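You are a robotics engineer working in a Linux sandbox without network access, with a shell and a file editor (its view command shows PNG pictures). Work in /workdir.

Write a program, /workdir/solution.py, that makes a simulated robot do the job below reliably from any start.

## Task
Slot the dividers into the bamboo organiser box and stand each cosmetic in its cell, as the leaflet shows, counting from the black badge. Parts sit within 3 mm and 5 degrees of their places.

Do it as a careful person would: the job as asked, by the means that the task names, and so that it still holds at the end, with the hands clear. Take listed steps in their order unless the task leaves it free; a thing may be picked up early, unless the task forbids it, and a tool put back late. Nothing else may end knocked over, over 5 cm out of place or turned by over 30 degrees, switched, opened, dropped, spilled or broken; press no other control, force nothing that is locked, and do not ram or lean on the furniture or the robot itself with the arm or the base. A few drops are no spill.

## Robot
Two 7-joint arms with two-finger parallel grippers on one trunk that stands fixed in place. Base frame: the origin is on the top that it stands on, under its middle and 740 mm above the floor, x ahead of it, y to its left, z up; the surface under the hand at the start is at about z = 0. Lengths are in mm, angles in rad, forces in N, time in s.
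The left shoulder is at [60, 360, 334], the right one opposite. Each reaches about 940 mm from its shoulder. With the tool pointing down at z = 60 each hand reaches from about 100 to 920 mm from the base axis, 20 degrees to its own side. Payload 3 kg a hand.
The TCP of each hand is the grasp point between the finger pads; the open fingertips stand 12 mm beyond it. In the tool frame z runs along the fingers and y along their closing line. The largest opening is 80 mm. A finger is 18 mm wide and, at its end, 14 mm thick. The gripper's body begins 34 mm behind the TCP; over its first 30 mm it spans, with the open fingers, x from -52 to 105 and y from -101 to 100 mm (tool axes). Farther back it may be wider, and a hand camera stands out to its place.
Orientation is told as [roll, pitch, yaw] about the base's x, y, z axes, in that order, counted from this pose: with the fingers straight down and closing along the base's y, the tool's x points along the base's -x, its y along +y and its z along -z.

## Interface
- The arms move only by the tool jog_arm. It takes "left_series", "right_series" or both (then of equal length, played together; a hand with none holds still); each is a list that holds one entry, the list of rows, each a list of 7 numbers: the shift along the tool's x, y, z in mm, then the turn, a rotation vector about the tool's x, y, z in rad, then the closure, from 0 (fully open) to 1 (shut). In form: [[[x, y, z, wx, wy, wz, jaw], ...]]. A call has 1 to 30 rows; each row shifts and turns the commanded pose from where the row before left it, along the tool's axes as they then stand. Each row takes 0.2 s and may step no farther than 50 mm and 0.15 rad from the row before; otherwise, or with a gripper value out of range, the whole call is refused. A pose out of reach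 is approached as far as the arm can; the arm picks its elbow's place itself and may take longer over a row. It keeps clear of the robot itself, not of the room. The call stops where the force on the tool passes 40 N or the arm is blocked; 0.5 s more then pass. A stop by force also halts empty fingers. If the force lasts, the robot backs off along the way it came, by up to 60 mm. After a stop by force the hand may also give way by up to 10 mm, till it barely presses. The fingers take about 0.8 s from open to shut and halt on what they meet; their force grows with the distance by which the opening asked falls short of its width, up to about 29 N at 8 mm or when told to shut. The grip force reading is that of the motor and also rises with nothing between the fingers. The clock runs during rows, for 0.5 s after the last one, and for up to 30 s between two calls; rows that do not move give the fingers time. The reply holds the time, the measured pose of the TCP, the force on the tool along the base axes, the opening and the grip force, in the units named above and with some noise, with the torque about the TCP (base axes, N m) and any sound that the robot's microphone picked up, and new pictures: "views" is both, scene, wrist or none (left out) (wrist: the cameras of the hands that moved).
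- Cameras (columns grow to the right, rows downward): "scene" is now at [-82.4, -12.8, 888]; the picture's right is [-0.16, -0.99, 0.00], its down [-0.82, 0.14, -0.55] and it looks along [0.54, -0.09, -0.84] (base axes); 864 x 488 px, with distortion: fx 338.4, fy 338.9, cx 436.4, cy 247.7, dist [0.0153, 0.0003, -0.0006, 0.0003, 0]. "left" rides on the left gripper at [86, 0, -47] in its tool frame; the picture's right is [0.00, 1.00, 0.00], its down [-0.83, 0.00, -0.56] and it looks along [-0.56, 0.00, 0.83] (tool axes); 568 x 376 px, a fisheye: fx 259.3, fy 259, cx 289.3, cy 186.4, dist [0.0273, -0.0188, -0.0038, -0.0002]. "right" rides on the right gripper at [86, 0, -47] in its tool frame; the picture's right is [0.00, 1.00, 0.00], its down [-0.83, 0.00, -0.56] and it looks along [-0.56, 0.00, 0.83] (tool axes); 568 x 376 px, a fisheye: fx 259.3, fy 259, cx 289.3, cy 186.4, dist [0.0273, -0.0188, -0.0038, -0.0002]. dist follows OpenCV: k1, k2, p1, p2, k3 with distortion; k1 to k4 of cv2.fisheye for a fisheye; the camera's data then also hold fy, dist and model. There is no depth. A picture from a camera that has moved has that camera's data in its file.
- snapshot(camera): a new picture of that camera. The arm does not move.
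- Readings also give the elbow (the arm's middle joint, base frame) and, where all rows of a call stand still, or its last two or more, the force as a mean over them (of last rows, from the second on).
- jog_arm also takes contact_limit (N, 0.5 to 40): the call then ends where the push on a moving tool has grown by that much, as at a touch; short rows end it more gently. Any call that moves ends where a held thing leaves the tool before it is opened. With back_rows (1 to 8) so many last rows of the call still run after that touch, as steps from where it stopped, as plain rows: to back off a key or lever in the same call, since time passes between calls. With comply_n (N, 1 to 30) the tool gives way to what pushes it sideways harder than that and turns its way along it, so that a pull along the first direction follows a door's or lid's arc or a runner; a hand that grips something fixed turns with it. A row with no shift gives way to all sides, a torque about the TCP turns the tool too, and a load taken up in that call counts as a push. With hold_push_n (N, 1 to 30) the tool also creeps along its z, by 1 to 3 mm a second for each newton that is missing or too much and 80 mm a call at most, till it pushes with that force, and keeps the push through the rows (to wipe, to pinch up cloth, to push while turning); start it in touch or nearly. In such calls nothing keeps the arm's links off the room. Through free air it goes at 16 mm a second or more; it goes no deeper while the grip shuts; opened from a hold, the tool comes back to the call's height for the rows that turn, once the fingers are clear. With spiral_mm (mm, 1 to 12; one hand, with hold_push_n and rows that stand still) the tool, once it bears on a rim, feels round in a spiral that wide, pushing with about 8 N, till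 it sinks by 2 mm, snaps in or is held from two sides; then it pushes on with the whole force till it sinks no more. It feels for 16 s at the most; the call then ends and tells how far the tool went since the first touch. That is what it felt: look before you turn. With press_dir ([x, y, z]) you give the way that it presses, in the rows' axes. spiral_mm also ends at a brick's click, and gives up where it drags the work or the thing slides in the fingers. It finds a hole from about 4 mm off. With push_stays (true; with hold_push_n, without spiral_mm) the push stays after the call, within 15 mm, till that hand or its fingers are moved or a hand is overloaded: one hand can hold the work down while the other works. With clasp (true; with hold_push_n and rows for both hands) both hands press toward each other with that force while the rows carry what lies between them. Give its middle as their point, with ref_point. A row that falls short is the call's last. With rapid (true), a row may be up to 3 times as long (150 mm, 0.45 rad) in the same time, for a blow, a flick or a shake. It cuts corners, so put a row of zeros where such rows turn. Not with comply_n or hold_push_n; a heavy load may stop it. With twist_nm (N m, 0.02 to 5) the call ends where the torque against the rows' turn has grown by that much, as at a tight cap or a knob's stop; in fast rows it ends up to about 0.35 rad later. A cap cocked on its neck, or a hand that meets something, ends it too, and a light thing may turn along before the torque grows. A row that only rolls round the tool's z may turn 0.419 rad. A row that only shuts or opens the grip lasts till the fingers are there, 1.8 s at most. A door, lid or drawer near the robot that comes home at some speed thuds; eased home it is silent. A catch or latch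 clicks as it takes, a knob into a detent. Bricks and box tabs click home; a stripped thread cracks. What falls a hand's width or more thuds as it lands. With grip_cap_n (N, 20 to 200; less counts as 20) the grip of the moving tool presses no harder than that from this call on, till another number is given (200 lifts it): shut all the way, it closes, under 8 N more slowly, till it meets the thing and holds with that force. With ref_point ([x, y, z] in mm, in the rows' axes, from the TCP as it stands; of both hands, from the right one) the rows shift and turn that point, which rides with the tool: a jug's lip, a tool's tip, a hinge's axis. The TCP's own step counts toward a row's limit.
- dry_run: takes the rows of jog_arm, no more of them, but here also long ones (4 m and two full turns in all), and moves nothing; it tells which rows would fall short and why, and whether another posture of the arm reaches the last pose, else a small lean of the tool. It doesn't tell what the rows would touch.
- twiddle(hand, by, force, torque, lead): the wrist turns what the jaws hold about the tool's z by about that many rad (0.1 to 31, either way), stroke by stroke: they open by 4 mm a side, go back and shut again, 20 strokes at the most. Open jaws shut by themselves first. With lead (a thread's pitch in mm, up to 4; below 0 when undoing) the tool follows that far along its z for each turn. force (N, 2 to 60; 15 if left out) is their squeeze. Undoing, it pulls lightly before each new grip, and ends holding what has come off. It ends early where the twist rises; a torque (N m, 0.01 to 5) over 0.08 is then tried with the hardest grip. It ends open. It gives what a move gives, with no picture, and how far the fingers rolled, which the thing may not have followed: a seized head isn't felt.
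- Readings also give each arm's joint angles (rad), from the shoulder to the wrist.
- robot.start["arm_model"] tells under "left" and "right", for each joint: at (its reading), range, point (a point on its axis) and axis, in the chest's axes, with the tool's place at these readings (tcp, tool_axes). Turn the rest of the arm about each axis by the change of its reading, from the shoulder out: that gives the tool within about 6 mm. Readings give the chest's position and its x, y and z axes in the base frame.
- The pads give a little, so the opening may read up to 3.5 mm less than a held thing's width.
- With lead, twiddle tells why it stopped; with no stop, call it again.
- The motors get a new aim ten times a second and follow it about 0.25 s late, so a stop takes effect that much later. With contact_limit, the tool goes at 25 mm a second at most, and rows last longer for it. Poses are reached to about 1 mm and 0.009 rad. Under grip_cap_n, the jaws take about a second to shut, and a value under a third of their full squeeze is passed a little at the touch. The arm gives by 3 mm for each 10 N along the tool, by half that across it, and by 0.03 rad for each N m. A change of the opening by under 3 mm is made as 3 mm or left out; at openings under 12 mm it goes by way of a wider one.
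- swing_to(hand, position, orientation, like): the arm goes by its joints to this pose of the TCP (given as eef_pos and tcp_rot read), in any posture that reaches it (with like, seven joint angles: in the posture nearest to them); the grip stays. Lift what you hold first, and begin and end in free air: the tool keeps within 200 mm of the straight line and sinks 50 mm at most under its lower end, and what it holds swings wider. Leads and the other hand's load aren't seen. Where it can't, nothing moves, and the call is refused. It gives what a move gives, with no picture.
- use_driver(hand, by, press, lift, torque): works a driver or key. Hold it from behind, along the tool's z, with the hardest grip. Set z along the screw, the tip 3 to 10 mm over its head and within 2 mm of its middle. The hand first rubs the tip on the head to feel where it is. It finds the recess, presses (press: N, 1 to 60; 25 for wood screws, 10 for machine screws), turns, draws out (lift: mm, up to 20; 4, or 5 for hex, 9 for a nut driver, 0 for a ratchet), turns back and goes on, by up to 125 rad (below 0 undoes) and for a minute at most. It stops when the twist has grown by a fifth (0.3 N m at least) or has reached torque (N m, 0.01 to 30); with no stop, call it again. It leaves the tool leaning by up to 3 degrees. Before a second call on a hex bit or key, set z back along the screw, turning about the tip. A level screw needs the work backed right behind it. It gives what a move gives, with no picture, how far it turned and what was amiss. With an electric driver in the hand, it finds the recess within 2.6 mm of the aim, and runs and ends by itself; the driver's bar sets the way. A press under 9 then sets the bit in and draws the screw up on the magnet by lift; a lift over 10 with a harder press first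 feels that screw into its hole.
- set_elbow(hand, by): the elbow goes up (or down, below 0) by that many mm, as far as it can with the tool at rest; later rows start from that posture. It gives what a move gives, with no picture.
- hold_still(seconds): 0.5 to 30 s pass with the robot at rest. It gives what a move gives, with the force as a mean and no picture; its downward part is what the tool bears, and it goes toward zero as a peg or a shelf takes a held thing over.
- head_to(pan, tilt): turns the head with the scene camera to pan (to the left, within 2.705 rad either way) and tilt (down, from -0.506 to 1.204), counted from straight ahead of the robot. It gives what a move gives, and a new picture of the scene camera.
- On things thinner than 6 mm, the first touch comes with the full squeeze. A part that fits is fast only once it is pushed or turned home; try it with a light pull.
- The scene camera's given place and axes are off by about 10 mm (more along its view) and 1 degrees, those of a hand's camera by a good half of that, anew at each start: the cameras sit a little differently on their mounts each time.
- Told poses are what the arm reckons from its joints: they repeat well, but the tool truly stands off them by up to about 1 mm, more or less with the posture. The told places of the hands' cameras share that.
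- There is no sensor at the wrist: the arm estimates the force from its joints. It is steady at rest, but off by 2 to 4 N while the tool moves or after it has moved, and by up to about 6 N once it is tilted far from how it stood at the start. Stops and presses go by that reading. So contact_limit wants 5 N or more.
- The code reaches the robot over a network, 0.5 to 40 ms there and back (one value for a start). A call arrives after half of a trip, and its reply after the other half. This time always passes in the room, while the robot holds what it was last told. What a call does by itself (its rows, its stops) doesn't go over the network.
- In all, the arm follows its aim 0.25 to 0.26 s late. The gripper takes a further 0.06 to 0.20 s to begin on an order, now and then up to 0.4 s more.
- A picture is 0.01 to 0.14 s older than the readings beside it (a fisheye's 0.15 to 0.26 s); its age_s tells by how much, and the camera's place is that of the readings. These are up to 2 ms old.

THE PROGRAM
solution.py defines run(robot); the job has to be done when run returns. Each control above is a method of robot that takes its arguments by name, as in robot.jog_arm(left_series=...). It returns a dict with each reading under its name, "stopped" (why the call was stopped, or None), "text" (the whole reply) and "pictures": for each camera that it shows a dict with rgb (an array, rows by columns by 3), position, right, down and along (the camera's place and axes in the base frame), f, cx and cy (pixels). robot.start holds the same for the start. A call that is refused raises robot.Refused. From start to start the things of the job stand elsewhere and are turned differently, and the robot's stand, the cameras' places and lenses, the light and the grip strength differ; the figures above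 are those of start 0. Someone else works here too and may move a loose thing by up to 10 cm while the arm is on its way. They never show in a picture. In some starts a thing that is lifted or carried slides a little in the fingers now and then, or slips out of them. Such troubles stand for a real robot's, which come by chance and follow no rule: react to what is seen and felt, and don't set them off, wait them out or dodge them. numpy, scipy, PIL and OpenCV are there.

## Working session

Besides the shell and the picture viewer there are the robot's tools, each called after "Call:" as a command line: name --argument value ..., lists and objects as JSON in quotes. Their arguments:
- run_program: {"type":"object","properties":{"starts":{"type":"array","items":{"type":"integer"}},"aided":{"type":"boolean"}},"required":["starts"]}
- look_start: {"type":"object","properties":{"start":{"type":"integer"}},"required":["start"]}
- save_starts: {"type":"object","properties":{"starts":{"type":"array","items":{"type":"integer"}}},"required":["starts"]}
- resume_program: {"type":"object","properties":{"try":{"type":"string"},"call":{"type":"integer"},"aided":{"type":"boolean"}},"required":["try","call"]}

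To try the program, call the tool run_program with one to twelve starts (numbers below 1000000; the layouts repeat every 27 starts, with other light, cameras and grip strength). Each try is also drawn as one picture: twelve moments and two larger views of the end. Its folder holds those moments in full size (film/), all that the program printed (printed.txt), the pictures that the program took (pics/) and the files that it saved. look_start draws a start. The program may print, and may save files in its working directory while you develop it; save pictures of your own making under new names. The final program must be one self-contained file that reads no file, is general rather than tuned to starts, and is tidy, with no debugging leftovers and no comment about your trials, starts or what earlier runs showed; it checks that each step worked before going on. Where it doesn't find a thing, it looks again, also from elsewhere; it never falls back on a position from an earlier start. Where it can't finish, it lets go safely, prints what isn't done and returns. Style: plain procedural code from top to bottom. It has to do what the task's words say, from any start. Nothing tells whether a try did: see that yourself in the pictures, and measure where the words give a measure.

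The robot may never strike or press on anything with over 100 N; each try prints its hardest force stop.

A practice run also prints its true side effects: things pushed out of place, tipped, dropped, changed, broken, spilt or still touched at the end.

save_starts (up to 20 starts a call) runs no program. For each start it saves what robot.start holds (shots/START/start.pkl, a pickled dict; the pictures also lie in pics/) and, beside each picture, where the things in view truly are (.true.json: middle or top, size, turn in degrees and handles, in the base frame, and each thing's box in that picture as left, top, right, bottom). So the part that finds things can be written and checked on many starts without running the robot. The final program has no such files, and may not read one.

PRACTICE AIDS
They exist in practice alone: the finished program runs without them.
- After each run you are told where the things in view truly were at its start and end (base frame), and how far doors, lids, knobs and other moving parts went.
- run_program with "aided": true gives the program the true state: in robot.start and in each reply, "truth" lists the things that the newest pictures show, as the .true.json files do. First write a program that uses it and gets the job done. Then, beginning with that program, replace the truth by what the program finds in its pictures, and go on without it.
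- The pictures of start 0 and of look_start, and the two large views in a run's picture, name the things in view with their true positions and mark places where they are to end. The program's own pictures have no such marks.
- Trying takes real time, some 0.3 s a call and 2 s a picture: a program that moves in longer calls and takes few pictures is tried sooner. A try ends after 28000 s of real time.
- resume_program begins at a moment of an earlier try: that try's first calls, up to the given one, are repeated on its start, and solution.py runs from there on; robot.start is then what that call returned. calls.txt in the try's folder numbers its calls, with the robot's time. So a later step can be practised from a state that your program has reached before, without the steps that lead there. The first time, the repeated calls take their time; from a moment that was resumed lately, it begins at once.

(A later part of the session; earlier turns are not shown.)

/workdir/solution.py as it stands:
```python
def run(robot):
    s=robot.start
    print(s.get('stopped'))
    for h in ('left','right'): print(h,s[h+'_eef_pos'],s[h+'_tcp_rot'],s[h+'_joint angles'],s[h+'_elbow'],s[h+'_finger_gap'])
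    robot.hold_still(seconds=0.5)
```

```bash
cd /workdir && wc -l src/*.py && cat dev/build.sh && cat src/h_rescue.py
```

```text
  239 src/a_model.py
  220 src/b_vision.py
  185 src/c_search.py
  275 src/d_motion.py
  206 src/e_setup.py
  130 src/f_watch.py
  290 src/g_handle.py
  159 src/h_rescue.py
  122 src/y_run.py
   76 src/z_dev.py
 1902 total
#!/bin/bash
# build.sh [final | extra dev files]
cd /workdir
if [ "$1" = final ]; then cat src/[a-y]_*.py > solution.py
else ( cat src/[a-y]_*.py; echo; echo "TRACE = '''$(cat dev/trace.txt)'''.split()"; cat src/z_dev.py "$@" ) > solution.py; fi
python3 dev/lint.py && wc -l solution.py
# ---------------------------------------------------------------- righting a fallen part

def side_grips(job, part):
    """Grips across a part, each drawn back along the fingers as far as the floor demands."""
    grips = []
    if part.kind in DIVIDERS:
        slope = min(abs(np.pi / 2 - tilt_of(part.pose)), 0.55)
        leans = slope * np.array([0, -0.5, 0.5, -1, 1] if slope > 0.03 else [0])
        for x, face, yaw in itertools.product(spaced(11 - part.half, part.half - 11, 12), (-1, 1), (0, np.pi)):
            across = pose((x, 0, 0), (face * np.pi / 2, 0, 0))
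            grips += [(new_grip(across @ tool_pose((0, 0, 0), yaw, 0, lean) @ pose(UP * (18 * abs(lean) - 4)),
                                36 * np.cos(lean) + 4 * abs(lean), 6 * abs(lean)), 7) for lean in leans]
            grips += [(new_grip(pose((x, 0, 0), (np.pi * (face < 0), 0, 0)) @ tool_pose(UP * 13, yaw, pitch),
                                4.0, 3 * abs(pitch)), 4) for pitch in (0, -0.75, 0.75)]
    else:
        spin = np.arctan2(part.pose[2, 1], part.pose[2, 0])
        for (z, radius, _), slant, lean, yaw in itertools.product(
                part.sides[2::3], (0, -0.35, 0.35, -0.75, 0.75), (0, -0.3, 0.3, np.pi / 2, np.pi), (0, np.pi)):
            frame = pose(UP * z, UP * (spin + lean)) @ pose(turn=(0, np.pi / 2 + slant, 0)) @ tool_pose(UP, yaw)
            grips.append((new_grip(frame, 2 * radius, 4 * abs(slant) + 4 * np.sin(abs(lean)) + abs(z + 16) / 8), 7))
    for grip, slack in grips:
        tool = part.pose @ grip.frame
        short = floor_at(job, tool[:3, 3]) + 0.6 - lowest(tool, hand_blocks(grip.width + 22))
        grip.frame = backed(grip.frame, np.clip(short / max(-tool[2, 2], 0.1), 0, slack))
    return [grip for grip, _ in grips]


def second_grips(part, grip):
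    """The grips by the top that are free while the other hand holds the part, the best first."""
    if grip.frame[2, 2] > 0.75:
        return []
    holding_hand = out_of(grip.frame, hand_skin(grip.width))
    seconds = top_grips(part, aside=(-40, -20, -8, 8, 20, 40))
    for second in seconds:
        second.gap = second.width + 22
        second.room = room(holding_hand, second.frame, swept_hand(second.gap), 11)
    return sorted((second for second in seconds if second.room > 5), key=grip_cost)


def plan_handover(job, part, grip):
    """For a grip across a fallen part: a giving hand, a pose in the air at which the other hand
    can take the part by its top, and that second grip. None if there is no such plan."""
    seconds, points = second_grips(part, grip), obstacles(job, part)
    for giver in arms_for(job, part.pose[:3, 3]):
        tool = part.pose @ grip.frame
        if not seconds or not can_reach(job, giver, backed(tool, 80), tool):
            continue
        first, second = grip.frame[:3, 2], seconds[0].frame[:3, 2]
        turn = Rotation.align_vectors([(-0.25, 0, -0.97), (0, -giver.side, 0)],
                                      unit(np.array([first + second, first - second])))[0]
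        for second in seconds:
            meeting = pose(out_of(job.mat, (0, 40, 80)), turn.as_rotvec())
            bodies = [(np.eye(4), part.blocks), (grip.frame, swept_hand(60)), (second.frame, swept_hand(60))]
            while meeting[2, 3] < 300 and any(room(points, meeting @ frame, blocks) < 15
                                              or lowest(meeting @ frame, blocks) < job.level + 15
                                              for frame, blocks in bodies):
                meeting = raised(meeting, 15)
            giving, taking = meeting @ grip.frame, meeting @ second.frame
            if (meeting[2, 3] < 300 and can_reach(job, giver, giving, backed(giving, 110))
                    and can_reach(job, partner(job, giver), backed(taking, 80), taking)):
                return giver, meeting, second
    return None


def stand_up(job, part):
    """Takes one step toward having the part stand free, where it can be gripped by its top."""
    grips = side_grips(job, part)
    free = rank_grips(job, part, part.pose, grips)
    for arm in job.arms:
        park(job, arm)
    for grip in free[:40] if not is_upright(part) else []:
        plan = plan_handover(job, part, grip)
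        if plan:
            giver, meeting, second = plan
            taker = partner(job, giver)
            pick_up(job, giver, part, grip)
            travel(job, giver, carrying(giver, meeting))
            close_on(job, taker, part, second)
            let_go(job, giver, 110)
            set_down(job, taker, np.eye(4))
            return
    if move_aside(job, part, barring_parts(job, part, grips)):
        return
    choice = choose_grip(job, part, free)
    if choice:
        pick_up(job, choice[0], part, choice[1])
        set_down(job, choice[0], part.pose, least_turn=1.0)
    elif not (drag_clear(job, part, [grip for grip in grips if grip.room is not None])
              or move_aside(job, part, neighbours(job, part))):
        raise RuntimeError(f"the {name_of(part)} cannot be gripped")


def neighbours(job, part):
    """The standing parts round a fallen one that may be moved, the nearest first."""
    def distance(other):
        return np.linalg.norm((other.pose - part.pose)[:2, 3])

    return sorted((other for other in job.parts if other is not part and is_upright(other) and distance(other) < 200
                   and not (other.placed and other.kind in DIVIDERS)), key=distance)


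def barring_parts(job, part, grips):
    """The neighbours that bar those grips which are easiest to free."""
    movable = neighbours(job, part)
    fixed, options = obstacles(job, part, *movable), []
    for grip in grips:
        tool, blocks = part.pose @ grip.frame, swept_hand(grip.width + 12)
        if grip.room is not None and room(fixed, tool, blocks, 3) >= 3:
            barring = [other for other in movable if room(skin_of([other]), tool, blocks, 3) < 3]
            if barring and second_grips(part, grip):
                options.append((grip.cost + sum(10 + 10 * other.placed for other in barring), barring))
    return [other for _, barring in sorted(options, key=lambda option: option[0])[:5] for other in barring]


def move_aside(job, part, standing):
    """Takes the first of the standing parts that can be gripped away from a fallen one, if there is one."""
    for other in standing:
        choice = choose_grip(job, other, top_grips(other))
        if choice:
            pick_up(job, choice[0], other, choice[1])
            set_down(job, choice[0], np.eye(4), part.pose[:3, 3])
            return True
    return False


def drag_ways(job, part, grips):
    """The shifts by which a part can be dragged: first the short ones that free a grip, then
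    those that bring it nearer to open ground."""
    points, to_open = obstacles(job, part), (free_spot(job, part) - part.pose[:3, 3]) * (1, 1, 0)
    shifts = [out_of(pose(turn=UP * (yaw_of(job.box.pose) + way)), (length, 0, 0))
              for length in (20, 35, 55, 80, 120) for way in np.arange(8) * np.pi / 4]
    shifts = [shift for shift in shifts if all(room(points, pose(share * shift + 2 * UP) @ part.pose, part.blocks) >= 0
                                               for share in spaced(0.2, 1, 0.2))]
    yield from (shift for shift in shifts if rank_grips(job, part, pose(0.7 * shift) @ part.pose, grips, [12]))
    yield from sorted((shift for shift in shifts if np.linalg.norm(to_open - shift) < np.linalg.norm(to_open)),
                      key=lambda shift: np.linalg.norm(to_open - shift))


def drag_clear(job, part, grips):
    """Drags a part under the shut fingertips toward where it can be gripped. Tells whether it could."""
    points, blocks = obstacles(job, part), swept_hand(0)
    top = part.pose[:3, 3] + UP * (part.blocks[:, 1, 1].max() + 12)
    tools = [tool_pose(top, yaw) for yaw in np.arange(24) * np.pi / 12]
    for shift in drag_ways(job, part, grips):
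        rooms = [min(room(points, pose(share * shift) @ tool, blocks) for share in spaced(0, 1, 0.25))
                 for tool in tools]
        for i, arm in itertools.product(np.argsort(rooms)[::-1], arms_for(job, top)):
            if rooms[i] > 1.5 and can_reach(job, arm, raised(tools[i], 80), tools[i], pose(shift) @ tools[i]):
                travel(job, arm, raised(tools[i], 80), gap=0)
                if not move(job, arm, raised(tools[i], 5), step=5, touch=10):
                    move(job, arm, raised(tools[i], -8), step=1, touch=6)
                    move(job, arm, raised(arm.aim, -1), pose(shift - UP) @ arm.aim, step=3, touch=20)
                move(job, arm, raised(arm.aim, 80), step=12)
                part.pose = pose(shift) @ part.pose
                survey(job)
                return True
    return False
```

```bash
cd /workdir && cat src/d_motion.py
```

```text
# ---------------------------------------------------------------- moving the arms

def new_camera(hand=None):
    return SimpleNamespace(mount=np.eye(4), gain=np.full(3, 1 / 140, np.float32), hand=hand)


def new_arm(reply, name, side):
    hand = new_thing("hand", None, hand_blocks(30), hand_skin(36), [])
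    hand.pose = told_pose(reply, name)
    return SimpleNamespace(
        name=name, side=side, shoulder=np.array([60.0, 360.0 * side, 334.0]), hand=hand,
        camera=new_camera(hand), aim=hand.pose, gap=80.0, opening=reply[name + "_finger_gap"],
        joints=np.array(reply[name + "_joint angles"]), twisted=False, load=None, grip=None, held_opening=0.0,
        rest=tool_pose((620, 570 * side, 370), 0), parked=False)


def told_pose(reply, name):
    turn = Rotation.from_euler("xyz", reply[name + "_tcp_rot"]).as_rotvec()
    return pose(reply[name + "_eef_pos"], turn) @ POINT_DOWN


def take_readings(job, reply):
    for arm in job.arms:
        arm.hand.pose, arm.opening = told_pose(reply, arm.name), reply[arm.name + "_finger_gap"]
        arm.joints = np.array(reply[arm.name + "_joint angles"])
        arm.twisted = abs(arm.joints[2]) > 1.2 or abs(arm.joints[4]) > 2
        if arm.load:
            arm.load.pose = arm.hand.pose @ arm.grip


def lose(part):
    part.last_seen, part.pose, part.placed = part.pose[:3, 3], None, False


def check_loads(job):
    for arm in job.arms:
        if arm.load and arm.opening < 0.5 * arm.held_opening:
            part, arm.load = arm.load, None
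            lose(part)
            raise RuntimeError(f"the {name_of(part)} slipped out of the fingers")


def partner(job, arm):
    return job.arms[arm is job.arms[0]]


def arms_for(job, place):
    """Both arms, first the one that is neither folded nor stretched at that place."""
    return sorted(job.arms, key=lambda arm: abs(np.linalg.norm((place - arm.shoulder)[:2]) - 470))


def easy_yaw(arm, place):
    """The hand's yaw at which the last joint is in the middle of its range."""
    ahead, aside, _ = place - arm.shoulder
    return np.arctan2(aside, ahead) - arm.side * np.pi / 4


def lean_of(frame):
    return np.pi - tilt_of(frame)


def to_numbers(arm, frame):
    """A tool pose as place, lean (a rotation vector) and yaw within the last joint's range."""
    lean = unit(np.cross(-UP, frame[:3, 2])) * lean_of(frame)
    yaw, easy = yaw_of(pose(turn=-lean) @ frame @ POINT_DOWN), easy_yaw(arm, frame[:3, 3])
    return np.r_[frame[:3, 3], lean, easy + wrapped(yaw - easy)]


def wrist_of(arm, frame):
    """The way from the shoulder to the wrist when the tool is at this pose."""
    hub, along = backed(frame, 207)[:3, 3] - arm.shoulder, frame[:3, 2]
    return hub - 88 * unit(hub - along * (hub @ along))


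def within_range(job, arm, frame):
    """Whether a pose leaves the elbow and the last joint well short of their stops, and the wrist
    clear of the fixtures and of the resting other arm."""
    other, place, wrist = partner(job, arm), frame[:3, 3], wrist_of(arm, frame)
    twist = to_numbers(arm, frame)[6] - easy_yaw(arm, place)
    apart = arm.side * np.cross(unit(other.rest[:3, 3] - other.shoulder), place - other.shoulder)[2]
    return (238 < np.linalg.norm(wrist) < 690 and abs(twist) < 2.75 and apart > 150
            and (np.linalg.norm(skin_of(job.fixtures) - arm.shoulder - wrist, axis=1) > 75).all())


def path_through(arm, frames, step, turn):
    path = [frames[0]]
    for start, end in itertools.pairwise(to_numbers(arm, frame) for frame in frames):
        change = end - start
        count = max(np.linalg.norm(change[:3]) / step, (np.linalg.norm(change[3:6]) + abs(change[6])) / turn)
        for numbers in np.linspace(start, end, int(count) + 2)[1:]:
            path.append(pose(numbers[:3], numbers[3:6]) @ tool_pose((0, 0, 0), numbers[6]))
    return path


def foresee(job, arm, path):
    """The joint angles with which the arm will follow a path, and how far each is from its stops."""
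    model, chest = job.robot.start["arm_model"][arm.name], job.robot.start["chest position"]
    tool = pose(model["tcp"], Rotation.from_matrix(model["tool_axes"]).inv().as_rotvec())
    track = [arm.joints]
    for frame in path:
        link, effects = pose(chest), []
        for point, axis, angle in zip(np.array(model["point"]), np.array(model["axis"]), track[-1] - model["at"]):
            spin, lever = link[:3, :3] @ axis, frame[:3, 3] - out_of(link, point)
            effects.append(np.r_[np.cross(spin, lever) / 1000, spin])
            link = link @ pose(point, angle * axis) @ pose(-point)
        miss = np.r_[(frame - link @ tool)[:3, 3] / 1000, turn_of(frame @ np.linalg.inv(link @ tool))]
        track.append(track[-1] + np.linalg.lstsq(np.transpose(effects), miss, rcond=None)[0])
    joints, (low, high) = np.array(track[1:]), np.transpose(model["range"])
    return joints, np.minimum(joints - low, high - joints)


def wrist_follows(job, arm, frames):
    """Whether the wrist stays short of its stops on the way through these poses and back to pointing
    down. At a stop the elbow would swing out instead, and could strike something."""
    path = path_through(arm, [arm.aim, *frames, *way_up(arm, frames[-1], 0, frames[-1][2, 3])], 50, 0.15)
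    slack = foresee(job, arm, path)[1][:, 4:]
    return (slack > np.minimum(slack[0] - 0.05, 0.08)).all()


def series(arm, path):
    steps = [between(*pair) for pair in itertools.pairwise(path)]
    rows = [np.r_[step[:3, 3], turn_of(step), 1 - arm.gap / 80].tolist() for step in steps]
    return {arm.name + "_series": [rows]}


def raise_elbow(job, arm):
    """The elbow wanders sideways as the hand moves, and would end at the joints' stops."""
    if abs(arm.joints[2]) > 0.5:
        take_readings(job, job.robot.set_elbow(hand=arm.name, by=300))


def move(job, arm, *frames, gap=None, step=35, turn=0.14, touch=None):
    """Moves the hand through the given poses. With `touch` (N) it stops at a contact, and tells
    whether it did. Any other stop, a pose not reached or a lost load is an error.
    A call ends early where the elbow is going to need raising."""
    arm.gap = arm.gap if gap is None else gap
    path = path_through(arm, [arm.aim, *frames], step, turn)
    path.append(path[-1])
    options = {"contact_limit": touch} if touch else {}
    while len(path) > 1:
        joints, slack = foresee(job, arm, path[1:31])
        steady = (np.abs(joints[:, 2]) < 0.8) & (slack > 0).all(1)
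        rows = 30 if touch or steady.all() else max(steady.argmin(), 3)
        piece, path = path[:rows + 1], path[rows:]
        reply = job.robot.jog_arm(**series(arm, piece), **options)
        take_readings(job, reply)
        arm.parked = False
        miss = between(piece[-1], arm.hand.pose)
        astray = bool(reply["stopped"]) or np.linalg.norm(miss[:3, 3]) > 6 or np.linalg.norm(turn_of(miss)) > 0.06
        arm.aim = arm.hand.pose if astray else piece[-1] @ pose(0.3 * miss[:3, 3], 0.3 * turn_of(miss))
        check_loads(job)
        if astray and not touch:
            raise RuntimeError(f"the {arm.name} hand did not get to its aim: {reply['stopped']}")
        if astray:
            return True
        if not touch:
            raise_elbow(job, arm)
    return False


def raised(frame, height):
    return pose(UP * height) @ frame


def backed(frame, distance):
    return frame @ pose(-UP * distance)


def skin_of(things):
    return np.vstack([out_of(thing.pose, thing.skin[:, :3]) for thing in things] + [np.empty((0, 3))])


def room(points, frame, blocks, enough=30.0):
    """The least distance from the points to the blocks at this pose; below 0 where they overlap."""
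    local = into(frame, points)
    local = local[((local > blocks.min((0, 1)) - enough) & (local < blocks.max((0, 1)) + enough)).all(1)]
    for low, high in blocks:
        beyond = np.maximum(low - local, local - high)
        beyond = beyond[(beyond[:, 0] < enough) & (beyond[:, 1] < enough) & (beyond[:, 2] < enough)]
        distances = np.linalg.norm(np.maximum(beyond, 0), axis=1) + np.minimum(beyond.max(1), 0)
        enough = distances.min(initial=enough)
    return enough


def lowest(frame, blocks):
    return frame[2, 3] + (blocks * frame[2, :3]).min(1).sum(1).min()


def obstacles(job, *left_out):
    """Points on all known things but the hands and the given ones."""
    return skin_of(others(job, *left_out, *(arm.hand for arm in job.arms)))


def is_free(job, arm, points, frame, margin):
    bodies = [(frame, hand_blocks(max(arm.gap, arm.opening)))]
    if arm.load:
        bodies.append((frame @ arm.grip, arm.load.blocks))
    return all(room(points, *body, margin) >= margin and lowest(*body) > job.level + margin for body in bodies)


def way_up(arm, frame, rise, height):
    """The corners of a way up to a height. A leaning hand first rises and then comes to point down,
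    since the wrist would flip over if it leaned far up or went from one lean to another."""
    if lean_of(frame) < 0.22:
        return [raised(frame, height - frame[2, 3])]
    return [raised(frame, rise), tool_pose((*frame[:2, 3], height), to_numbers(arm, frame)[6])]


def route(job, arm, goal):
    """The poses that lead up, over everything on the way, and down to a goal; none if it is barred."""
    points, other_hand = skin_of(others(job, arm.hand, arm.load)), skin_of([partner(job, arm).hand])
    for rise in range(0, 300, 12):
        height = max(arm.aim[2, 3], goal[2, 3]) + rise
        corners = way_up(arm, arm.aim, rise, height) + way_up(arm, goal, rise, height)[::-1]
        if all(is_free(job, arm, points, frame, 11) for frame in path_through(arm, corners, 18, 0.18)):
            way = path_through(arm, [arm.aim, *corners, goal], 18, 0.18)[1:]
            barred = any(room(other_hand, frame, hand_blocks(arm.opening)) < 3 for frame in way)
            return [] if barred else [*corners, goal]
    return []


def can_reach(job, arm, goal, *further):
    frames = route(job, arm, goal) if all(within_range(job, arm, frame) for frame in (goal, *further)) else []
    if (not frames or any(np.linalg.norm(wrist_of(arm, frame)) > 700 for frame in frames[1:])
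            or not wrist_follows(job, arm, [*frames, *further])):
        return False
    path = path_through(arm, [arm.aim, *frames, *further], 200, 0.6)
    try:
        return "fall short" not in job.robot.dry_run(**series(arm, path))["text"]
    except job.robot.Refused:
        return False


def travel(job, arm, goal, gap=None):
    if goal is not arm.rest:
        park(job, partner(job, arm))
    frames = route(job, arm, goal)
    if not frames:
        raise RuntimeError(f"no free way for the {arm.name} hand")
    move(job, arm, *frames, gap=gap)


def park(job, arm):
    """Takes an empty hand out of the way, by a swing of the joints if its arm has got twisted."""
    if arm.parked or arm.load:
        return
    if not arm.twisted or arm.aim[2, 3] < job.level + 150 or can_reach(job, arm, arm.rest):
        travel(job, arm, arm.rest)
    if arm.twisted:
        with contextlib.suppress(job.robot.Refused):
            take_readings(job, job.robot.swing_to(
                hand=arm.name, position=arm.rest[:3, 3].tolist(), orientation=[0, 0, 0], like=REST_POSTURE))
        arm.aim = arm.hand.pose
        travel(job, arm, arm.rest)
    arm.parked = True


def snap(job, arm):
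    take_readings(job, job.robot.hold_still(seconds=0.7))
    return new_view(job.robot.snapshot(camera=arm.name)["pictures"][arm.name], arm.camera)


def look(job, target, yaw, pitch, distance, arms=None, roll=0.0, aside=0.0):
    """Aims a hand camera at a point. Gives a list with that view, or none if no hand gets there."""
    frame = tool_pose(target, yaw, pitch, roll) @ pose((0, aside, 0) - EYE - distance * SIGHT)
    for arm in arms or arms_for(job, target):
        idle_hands = [other.hand for other in job.arms if not other.load]
        if is_free(job, arm, skin_of(others(job, *idle_hands)), frame, 20):
            park(job, partner(job, arm))
            if can_reach(job, arm, frame):
                travel(job, arm, frame, gap=60)
                return [snap(job, arm)]
    return []
```

```bash
cd /workdir && cat src/g_handle.py
```

```text
# ---------------------------------------------------------------- picking up and putting down

def new_grip(held, width, cost, lean=0.0):
    """A way to hold a part. `held` is the tool's pose in the part's frame once the fingers are shut.
    `frame` is that pose before, which differs where the fingers right a leaning divider."""
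    return SimpleNamespace(held=held, frame=pose(turn=(lean, 0, 0)) @ held, width=width,
                           span=width + 36 * np.sin(abs(lean)), cost=cost, gap=None, room=None)


def top_grips(part, aside=(), leans=()):
    if part.kind in DIVIDERS:
        return [new_grip(tool_pose((x, 0, 15 if lean else 11), yaw), part.neck, abs(x) / 10 + 6 * abs(lean), lean)
                for x, lean, yaw in itertools.product((0, *aside), (0, *leans), (0, np.pi))]
    return [new_grip(tool_pose(UP * (max(part.height - 11, 55) - part.height / 2), yaw), part.neck, 0)
            for yaw in np.arange(24) * np.pi / 12]


def swept_hand(gap):
    """The space that the hand needs to come in along its fingers."""
    return hand_blocks(gap) - [(0, 0, 70), (0, 0, 0)]


def is_workable(job, tool, gap):
    """Whether the hand leans moderately and keeps off the floor at this pose."""
    return lean_of(tool) < MOST_LEAN and lowest(tool, hand_blocks(gap)) > floor_at(job, tool[:3, 3]) + 0.4


def rank_grips(job, part, frame, grips, extras=(22, 12, 7)):
    """Gives each grip its opening and its room. Lists those that are free, the best first.
    The order is shuffled a little after failed tries, so that no grip is tried over and over."""
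    points, free = obstacles(job, part), []
    for grip in grips:
        tool = frame @ grip.frame
        grip.cost += job.dice.uniform(0, 2 * max(part.tries - 2, 0))
        for extra in extras:
            grip.gap = min(grip.span + extra, 80)
            grip.room = room(points, tool, swept_hand(grip.gap), 8) if is_workable(job, tool, grip.gap) else None
            if grip.room is not None and grip.room > min(extra / 4, 4):
                free.append(grip)
                break
    return sorted(free, key=grip_cost)


def grip_cost(grip):
    return grip.cost - min(grip.room, (grip.gap - grip.span) / 2)


def choose_grip(job, part, grips):
    """A hand and a free grip within its reach, or None."""
    grips = rank_grips(job, part, part.pose, grips)
    for arm in arms_for(job, part.pose[:3, 3]):
        easy = easy_yaw(arm, part.pose[:3, 3])
        park(job, partner(job, arm))
        grips.sort(key=lambda grip: grip_cost(grip) + abs(to_numbers(arm, part.pose @ grip.frame)[6] - easy))
        for grip in grips[:12]:
            if can_reach(job, arm, backed(part.pose @ grip.frame, 80), part.pose @ grip.frame):
                return arm, grip
    return None


def close_on(job, arm, part, grip):
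    """Hovers before a part, corrects the aim from a picture, goes in and grips it."""
    giver = partner(job, arm)
    travel(job, arm, backed(part.pose @ grip.frame, 80), gap=grip.gap)
    view = snap(job, arm)
    check_surroundings(job, view)
    if giver.load:
        frame, match = fit(job, [view], part, part.pose, (3, 1, 3, 0.02, 0.1, 0.02), axes=giver.aim[:3, :3])
        giver.grip = between(giver.hand.pose, frame)
    else:
        frame, match = max((fit(job, [view], part, part.pose, (3, 3, *ON_TABLE[2:5], 0.05), reaches)
                            for reaches in ((3, 2, 2), (10, 6, 4, 2, 2))), key=lambda found: found[1])
    if match + min(likeness(job, [view], part, frame) or 1, 0.2) < 0.7:
        raise RuntimeError(f"the {name_of(part)} is not where it was")
    part.pose, part.placed = frame, False
    tool = frame @ grip.frame
    move(job, arm, backed(tool, 8), tool, step=5, touch=12)
    offset = between(arm.hand.pose, tool)[:3, 3]
    if offset[2] > 4:
        if not on_mat(job, tool[:3, 3], -20):
            job.fixtures += [new_obstacle("clutter", (-10, y - 6, 12), (10, y + 6, 30), 4, arm.hand.pose)
                             for y in (-grip.gap / 2 - 6, grip.gap / 2 + 6)]
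        raise RuntimeError(f"the hand met something on its way to the {name_of(part)}")
    jammed = move(job, arm, gap=0, touch=25)
    if jammed or not max(grip.width - 5, 2) < arm.opening < grip.width + 3:
        move(job, arm, gap=grip.gap, touch=25)
        raise RuntimeError(f"the fingers missed the {name_of(part)}")
    arm.load, arm.held_opening = part, arm.opening
    arm.grip = pose(offset * (1, 0, 1)) @ np.linalg.inv(grip.held)


def pick_up(job, arm, part, grip):
    close_on(job, arm, part, grip)
    move(job, arm, raised(arm.aim, max(job.level + 55 - foot_of(part, part.pose), 25)), step=12)


def let_go(job, arm, rise=75):
    arm.load = None
    move(job, arm, gap=min(arm.held_opening + 11, 80))
    move(job, arm, backed(arm.aim, 25), backed(arm.aim, rise), step=12)


def has_slid(job, arm, view):
    """Whether the hand's own picture shows its load elsewhere than where it was gripped."""
    part, tool = arm.load, arm.hand.pose
    frame, match = fit(job, [view], part, part.pose, SLIDING, (6, 4, 3, 2, 2), tool[:3, :3])
    return match < 0.52 or abs((frame - part.pose)[:3, 3] @ tool[:3, 2]) > (3.4 if part.kind in DIVIDERS else 2.3)


def side_views(job, arm):
    """Shows the load to the other hand's camera, turned to either side so that the gripper's body
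    hides neither end. Gives these views, placed as they stand to the load at the end."""
    helper, place = partner(job, arm), arm.aim[:3, 3]
    ahead, aside, _ = place - (helper.rest[:3, 3] + helper.shoulder) / 2
    pitch = -0.5 if arm.load.kind in DIVIDERS else -0.7
    for bearing in np.arctan2(aside, ahead) + np.array([0, 0.35, -0.35]):
        pairs = [[tool_pose(place, bearing + side * turn) for turn in turns]
                 for side in (-1, 1) for turns in ((1.1, 2.05), (2.05, 1.1))]
        pairs.sort(key=lambda pair: abs(to_numbers(arm, pair[0])[6] - to_numbers(arm, arm.aim)[6]))
        first, second = next((pair for pair in pairs if can_reach(job, arm, *pair)), (arm.aim, arm.aim))
        travel(job, arm, first)
        for distance in (290, 360):
            for view in look(job, arm.load.pose[:3, 3], bearing, pitch, distance, [helper]):
                views, standpoint = [view], between(arm.hand.pose, view.pose)
                if can_reach(job, arm, second):
                    move(job, arm, *route(job, arm, second))
                    views.append(snap(job, helper))
                view.pose = arm.hand.pose @ standpoint
                park(job, helper)
                return views
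    return []


def fit_grip(job, arm, side, own, change):
    """Fits the load, starting from a slide and swivel between the pads. Gives the evidence for
    the result, in points of the outline and with a leaning toward small changes, and the pose."""
    part, tool = arm.load, arm.hand.pose
    evidence = 0.0
    for views, spread, reaches in ((side or own, SWIVELLING, (10, 8, 6, 4, 3, 2, 2)), (own, SETTLING, (4, 3, 2, 2))):
        start = tool @ pose(change[:3, 3] * (1, 0, 1), turn_of(change) * (0, 1, 0)) @ arm.grip
        frame, match = max((fit(job, views, part, start, spread, steps, tool[:3, :3])
                            for steps in (reaches[-3:], reaches)), key=lambda found: found[1])
        evidence += (match - 0.4) * sum(len(outline(job, view, part, frame)[0]) for view in views)
        change = between(tool, frame) @ np.linalg.inv(arm.grip)
    return evidence - 10 * np.linalg.norm(turn_of(change)) - np.linalg.norm(change[:3, 3]) / 5, frame


def measure_grip(job, arm):
    """Finds with both hand cameras how far the load has slid and swivelled in the fingers.
    Tells whether the pictures show that clearly."""
    part = arm.load
    move(job, arm, raised(arm.aim, max(job.level + 105 - foot_of(part, part.pose), 0)), step=12)
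    side, own = side_views(job, arm), [snap(job, arm)]
    check_loads(job)
    shifts = range(-45, 46, 15) if part.kind in DIVIDERS else [0]
    evidence, frame = surest(fit_grip(job, arm, side, own, pose(turn=(0, swivel, 0)) @ pose((shift, 0, slide)))
                             for shift in shifts for swivel in np.arange(-4, 5) * 0.18 for slide in (0, 11))
    if evidence > 15:
        part.pose, arm.grip = frame, between(arm.hand.pose, frame)
    return evidence > 15


def carrying(arm, frame):
    """The tool pose that brings the held part to the given pose."""
    return frame @ np.linalg.inv(arm.grip)


def best_turn(job, arm, seat, turns):
    """Of the turns about the vertical that suit a seat, the one that leaves the hand most room."""
    points, blocks = obstacles(job, arm.load), swept_hand(arm.held_opening + 11)

    def cost(turn):
        tool = carrying(arm, shifted(seat, np.r_[0, 0, 0, UP * turn]))
        twist = to_numbers(arm, tool)[6] - to_numbers(arm, arm.aim)[6]
        return abs(twist) + (5 - room(points, tool, blocks, 5)) ** 2 / 2

    for turn in sorted(turns, key=cost):
        if can_reach(job, arm, carrying(arm, shifted(seat, np.r_[0, 0, 0, UP * turn]))):
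            return between(seat, shifted(seat, np.r_[0, 0, 0, UP * turn]))
    raise RuntimeError(f"the place of the {name_of(arm.load)} is out of reach")


def hover_over(job, arm, seat):
    points, tool = obstacles(job, arm.load), carrying(arm, seat)
    if lean_of(tool) > MOST_LEAN:
        raise RuntimeError(f"the {name_of(arm.load)} hangs askew in the fingers")
    height = next((h for h in range(20, 160, 5) if is_free(job, arm, points, raised(tool, h), 12)), 160)
    travel(job, arm, raised(tool, height))


def line_up(job, arm, goal, measured):
    """Brings the held part over its place in the box, checking both in a picture."""
    part = arm.load
    for _ in range(5):
        hover_over(job, arm, job.box.pose @ goal)
        view = snap(job, arm)
        check_loads(job)
        if not measured and has_slid(job, arm, view):
            measured = measure_grip(job, arm) or part.tries > 2
            if not measured:
                raise RuntimeError(f"the {name_of(part)} has shifted in the fingers")
        elif not track_box(job, [view]):
            move(job, arm, raised(arm.aim, 130))
            find_box_again(job, [snap(job, arm)])
        elif np.linalg.norm(between(job.box.pose @ goal, part.pose)[:2, 3]) < 5:
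            return job.box.pose @ goal
    raise RuntimeError(f"the {name_of(part)} could not be lined up")


def lower(job, arm, seat):
    """Lowers the held part until it bears, and tells whether that is on its seat."""
    if not move(job, arm, carrying(arm, raised(seat, 6)), step=3, touch=10):
        move(job, arm, carrying(arm, raised(seat, -5)), step=1, touch=8)
    return arm.load.pose[2, 3] - seat[2, 3] < (8 if arm.load.kind in DIVIDERS else 12)


def lead_in(job, arm, seat):
    """Dips one end of a divider into the box, brings it to the wall and then levels the divider."""
    end = np.sign(arm.grip[0, 0])
    corner = np.array([end * arm.load.half, 0, -18])
    steps = [seat @ pose(corner + (end * along, 0, height), (0, end * dip, 0)) @ pose(-corner)
             for along, height, dip in ((-2, 40, 0.07), (-2, 33, 0.07), (0.7, 32, 0.07), (0.5, 31, 0), (0, 26, 0))]
    return not move(job, arm, *(carrying(arm, step) for step in steps), step=2.5, turn=0.02, touch=10)


def put_in(job, arm):
    """Puts the held part into its place in the box and checks that it sits there."""
    part = arm.load
    turns = np.arange(48) * np.pi / 24
    if part.kind in DIVIDERS:
        slots = [pose((x, y, -BOX_DEPTH / 2), UP * yaw) for x, y, yaw in DIVIDERS[part.kind][4]]
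        filled = [other.goal for other in job.parts if other.placed]
        part.goal = next(slot for slot in slots if not any(np.allclose(slot, goal) for goal in filled))
        turns = (0, np.pi)
    goal = part.goal @ best_turn(job, arm, job.box.pose @ part.goal, turns)
    for repeated in (False, True, True):
        seat = line_up(job, arm, goal, repeated)
        if room(obstacles(job, part), carrying(arm, seat), hand_blocks(arm.held_opening)) < 0:
            raise RuntimeError(f"the fingers have no room at the place of the {name_of(part)}")
        move(job, arm, carrying(arm, raised(seat, part.pose[2, 3] - seat[2, 3])), step=5)
        if (part.kind not in DIVIDERS or lead_in(job, arm, seat)) and lower(job, arm, seat):
            let_go(job, arm)
            view = snap(job, arm)
            part.placed = track_box(job, [view]) and confirm(job, [view], part)
            if not part.placed:
                inspect(job, [part])
            if not part.placed:
                raise RuntimeError(f"the {name_of(part)} does not sit in its place")
            return
        move(job, arm, raised(arm.aim, 50), step=8)
        measure_grip(job, arm)
    raise RuntimeError(f"the {name_of(part)} does not go in")


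def free_spot(job, part, away_from=None):
    """A point on the mat with much room round it, near the part and within both arms' reach."""
    grid = out_of(job.mat, block_points((*(70 - job.mat_half), 0), (*(job.mat_half - 70), 0), 10))
    for arm in job.arms:
        grid = grid[np.abs(np.linalg.norm((grid - arm.shoulder)[:, :2], axis=1) - 535) < 205]
    grid, points = grid[~over_box(job, grid)], obstacles(job, part)
    low = points[:, 2] < job.level + 15
    to_low, to_high = (KDTree(points[group, :2]).query(grid[:, :2])[0] for group in (low, ~low))
    space = np.minimum(to_high, 1.2 * to_low)
    if away_from is not None:
        space = np.minimum(space, np.linalg.norm((grid - away_from)[:, :2], axis=1) - 85)
    way = np.linalg.norm(grid - part.pose[:3, 3], axis=1)
    return grid[np.argmax(np.minimum(space, 110) - 0.03 * way)]


def set_down(job, arm, attitude, away_from=None, least_turn=0.0):
    """Puts the held part on a free spot of the mat, standing or lying as the given pose suggests,
    or else as it hangs in the fingers."""
    part = arm.load
    park(job, partner(job, arm))
    spot = free_spot(job, part, away_from)
    for measured in (False, True):
        seat = at_rest(job, part, pose(spot, turn_of(attitude)))
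        if not is_workable(job, raised(carrying(arm, seat), 4), arm.held_opening):
            seat = tool_pose(spot, 0) @ arm.grip
            seat = raised(seat, job.level - foot_of(part, seat))
        seat = seat @ best_turn(job, arm, seat, spaced(least_turn, 2 * np.pi - least_turn, 0.27))
        hover_over(job, arm, seat)
        if measured or not has_slid(job, arm, snap(job, arm)):
            break
        measure_grip(job, arm)
    lower(job, arm, seat)
    let_go(job, arm)
    part.pose = at_rest(job, part, part.pose)
```

```bash
cd /workdir && cat src/y_run.py src/f_watch.py
```

```text
# ---------------------------------------------------------------- the job

def prepare(job):
    find_workplace(job)
    job.box.pose[2, 3] = np.mean([calibrate(job, arm) for arm in job.arms])
    job.level = job.mat[2, 3] = job.box.pose[2, 3] - BOX_HEIGHT
    find_badge(job)
    cosmetics = [part for part in job.parts if part.kind in PROFILES]
    for part, cell in zip(cosmetics, read_leaflet(job)):
        part.goal = pose((*cell, part.height / 2 - BOX_DEPTH))
    survey(job)
    add_holders(job)


def deal_with(job, part):
    """Puts a part into the box, or does the next thing that is needed for that."""
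    if part.pose is None:
        raise RuntimeError(f"the {name_of(part)} is not in sight")
    for arm in job.arms:
        if arm.twisted:
            park(job, arm)
    if not is_upright(part):
        views = close_views(job, part.pose[:3, 3], yaw_of(part.pose) + 0.4, 170)
        confidence, frame = best_fit(job, views, part, [part.pose] if views else [])
        if confidence < LIKELY:
            lose(part)
            raise RuntimeError(f"the {name_of(part)} is not where it was")
        part.pose = frame
    choice = choose_grip(job, part, top_grips(part))
    if not choice and part.kind in DIVIDERS and tilt_of(part.pose) < 0.95:
        leans = () if is_upright(part) else (-0.75, -0.5, -0.25, 0.25, 0.5, 0.75)
        choice = choose_grip(job, part, top_grips(part, (-40, 40), leans))
    if choice:
        arm, grip = choice
        pick_up(job, arm, part, grip)
        put_in(job, arm)
    else:
        stand_up(job, part)


def free_hand(job, arm, urgency):
    """Draws a hand back from whatever it is at and puts down what it holds: on a free spot, or
    at the greatest urgency straight below. With urgency, a folded arm is also stretched a little."""
    if not arm.parked and not is_free(job, arm, skin_of(others(job, arm.hand, arm.load)), arm.aim, 40):
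        start = pose(3 * urgency ** 2 * unit((arm.aim[:3, 3] - arm.shoulder) * (1, 1, 0))) @ arm.aim
        move(job, arm, raised(start, 60) if arm.load else backed(start, 80), step=12)
    if arm.load and urgency < 3:
        set_down(job, arm, POINT_DOWN @ arm.grip)
    elif arm.load:
        move(job, arm, raised(arm.aim, job.level - 10 - foot_of(arm.load, arm.load.pose)), step=3, touch=8)
        let_go(job, arm)
    if arm.aim[2, 3] < job.level + 150:
        move(job, arm, raised(arm.aim, job.level + 160 - arm.aim[2, 3]))


def free_hands(job):
    for arm in sorted(job.arms, key=lambda arm: bool(arm.load)):
        for urgency in range(4):
            if attempt(job, free_hand, arm, urgency):
                break


def attempt(job, action, *arguments):
    """Runs an action and tells whether it went through."""
    try:
        action(job, *arguments)
        return True
    except (RuntimeError, job.robot.Refused) as trouble:
        print(f"Setback: {trouble}.")
        return False


def recover(job):
    for _ in range(3):
        free_hands(job)
        if not any(arm.load for arm in job.arms) and attempt(job, survey):
            return
    raise RuntimeError("the work cannot go on")


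def turn_in_line(job, part):
    """Within a step: first what has fallen into the box, then what stands, the nearest first."""
    if part.pose is None:
        return STEPS.index(part.kind), part.tries + 2, np.inf
    delay = -3 if over_box(job, part.pose[:3, 3], 20) else 2 * (not is_upright(part))
    return STEPS.index(part.kind), part.tries + delay, np.linalg.norm((part.pose - job.box.pose)[:3, 3])


def fill_in(job, parts):
    """Puts these parts in, in the leaflet's order, until a look from all sides finds no fault."""
    for _ in range(4):
        while waiting := [part for part in parts if not part.placed and part.tries < MOST_TRIES]:
            part = min(waiting, key=lambda candidate: turn_in_line(job, candidate))
            part.tries += 1 if part.pose is not None else 3
            if not attempt(job, deal_with, part):
                recover(job)
        placed = [part for part in parts if part.placed]
        if not attempt(job, inspect, placed):
            recover(job)
        elif all(part.placed for part in placed):
            return


def assemble(job):
    for kinds in (STEPS[:1], STEPS[1:2], STEPS[2:]):
        fill_in(job, [part for part in job.parts if part.kind in kinds])


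def run(robot):
    parts = [new_divider(kind) for kind, (*_, slots) in DIVIDERS.items() for _ in slots]
    parts += [new_cosmetic(kind, colour) for kind, colour in KIT]
    job = SimpleNamespace(
        robot=robot, arms=[new_arm(robot.start, "left", 1), new_arm(robot.start, "right", -1)],
        box=new_box(), parts=parts, fixtures=[], level=5.0, mat=None, mat_half=None, first_views=[],
        dice=np.random.default_rng(0))
    if attempt(job, prepare):
        attempt(job, assemble)
    free_hands(job)
    for arm in job.arms:
        attempt(job, park, arm)
    missing = [name_of(part) for part in parts if not part.placed]
    print(f"Not in place: {', '.join(missing)}." if missing else "All parts are in place.")
# ---------------------------------------------------------------- keeping track of things

def close_views(job, place, yaw=0.0, distance=190):
    """Pictures of a place from four sides."""
    easy = easy_yaw(arms_for(job, place)[0], place)
    yaws = sorted(yaw + np.arange(4) * np.pi / 2, key=lambda angle: wrapped(angle - easy))
    return [view for angle in yaws
            for view in look(job, place, angle, -0.15, distance) or look(job, place, angle, 0.15, distance + 30)]


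def track_box(job, views, start=None):
    """Follows the box, and the parts in it, to where the pictures show it."""
    box = job.box
    frame, match = fit(job, views, box, box.pose if start is None else start, ON_TABLE)
    if match < 0.5:
        return False
    for part in job.parts:
        if part.placed:
            part.pose = frame @ between(box.pose, part.pose)
    box.pose = frame
    return True


def find_box_again(job, views):
    rough = spot_box(job, views)
    if rough is not None:
        rough = rough @ pose(turn=(0, 0, np.pi * (rough[:3, 0] @ job.box.pose[:3, 0] < 0)))
    if rough is None or not track_box(job, views, rough):
        raise RuntimeError("the box was not found again")
    if not any(part.placed for part in job.parts):
        find_badge(job)


def locate(job, views, part):
    """Finds a part in the overview, and looks from close by unless it plainly stands there."""
    found = []
    for _ in range(4):
        found = sorted(found + candidates(job, views, part), key=lambda candidate: -candidate[0])
        if found and found[0][0] > SURE and tilt_of(found[0][1]) < 0.07:
            part.pose = found[0][1]
            return
    hints = [(0.1, job.box.pose)] + ([] if part.last_seen is None else [(LIKELY, pose(part.last_seen))])
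    best, visited = LIKELY, []
    for _, hint in sorted(found + hints, key=lambda candidate: -candidate[0]):
        place = np.array([*hint[:2, 3], job.level + 20])
        if best > SURE or len(visited) > 3 or any(np.linalg.norm(place - earlier) < 50 for earlier in visited):
            continue
        visited.append(place)
        near = close_views(job, place)
        discount_table(job, near)
        guesses = [hint, *guess_poses(job, near, part, place)] if len(near) > 1 else []
        if guesses and part.goal is not None and over_box(job, place):
            guesses.append(job.box.pose @ part.goal)
        confidence, frame = best_fit(job, near, part, guesses)
        if confidence > best and confidence * newness(job, part, frame) > best:
            best, part.pose = confidence, frame


def survey(job):
    """Looks over the whole mat and finds whatever is not where it was."""
    views = overview(job, job.dice.uniform(-0.25, 0.25))
    if not track_box(job, views):
        find_box_again(job, views)
    if not job.first_views:
        job.first_views = views
        spot_mat(job, views)
    discount_table(job, views)
    for part in job.parts:
        if part.pose is not None and not part.placed:
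            if refit(job, views, part, part.pose, FIXED, [2])[0] < LIKELY:
                lose(part)
    for part in reversed(job.parts):
        if part.pose is None and part.tries < MOST_TRIES:
            locate(job, views, part)


def check_surroundings(job, view):
    """Raises an error if the picture shows that something is no longer where it was."""
    for thing in (job.box, *job.parts):
        if thing.pose is None or thing.placed or any(thing is arm.load for arm in job.arms):
            continue
        points = out_of(thing.pose, thing.edges[::3, :3])
        if np.linalg.norm(points[0] - view.pose[:3, 3]) < 280 and in_sight(job, view, points, thing).mean() > 0.8:
            if thing is job.box:
                there = fit(job, [view], thing, thing.pose, ON_TABLE, (4, 2))[1] > 0.35
            else:
                there = (likeness(job, [view], thing, thing.pose) or 1) > 0.12
            if not there and thing.doubted < 3:
                thing.doubted += 1
                raise RuntimeError(f"the {name_of(thing)} is not where it was")


def add_holders(job):
    """Makes obstacles of the little blocks in which the dividers stand."""
    for part in job.parts:
        if part.kind in DIVIDERS and is_upright(part):
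            job.fixtures += [new_obstacle("holder", (x - 5, y - 2.5, -18), (x + 5, y + 2.5, -6), 4, part.pose)
                             for x in (-41, 41) for y in (-5.5, 5.5)]


def misplacement(job, part):
    """How far a part is from its place, as a share of what is allowed."""
    error = between(job.box.pose @ part.goal, part.pose)
    return max(np.linalg.norm(error[:3, 3]) / 3.0, tilt_of(error) / np.radians(5))


def confirm(job, views, part):
    """Checks in the pictures whether a part that was let go at its place sits there."""
    seat = job.box.pose @ part.goal
    if part.kind in DIVIDERS:
        part.pose, match = fit(job, views, part, seat, IN_SLOT if len(views) > 1 else FIXED, (3, 2, 2), seat[:3, :3])
        return match > 0.5 and misplacement(job, part) < 1
    confidence, part.pose = refit(job, views, part, seat, ON_TABLE, (10, 6, 4, 2, 2))
    return confidence > LIKELY and misplacement(job, part) < 0.7


def inspect(job, parts):
    """Looks at the box from all sides and notes which of these parts sit in their places."""
    box = job.box
    views = close_views(job, box.pose[:3, 3] + 15 * UP, yaw_of(box.pose) + 0.45, 200)
    if not views or not track_box(job, views):
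        raise RuntimeError("the box is not where it was")
    for view in views:
        frame, match = fit(job, [view], box, box.pose, ON_TABLE, (3, 2, 2))
        if match > 0.5:
            view.pose = box.pose @ between(frame, view.pose)
    for part in parts:
        part.placed = confirm(job, views, part)
```

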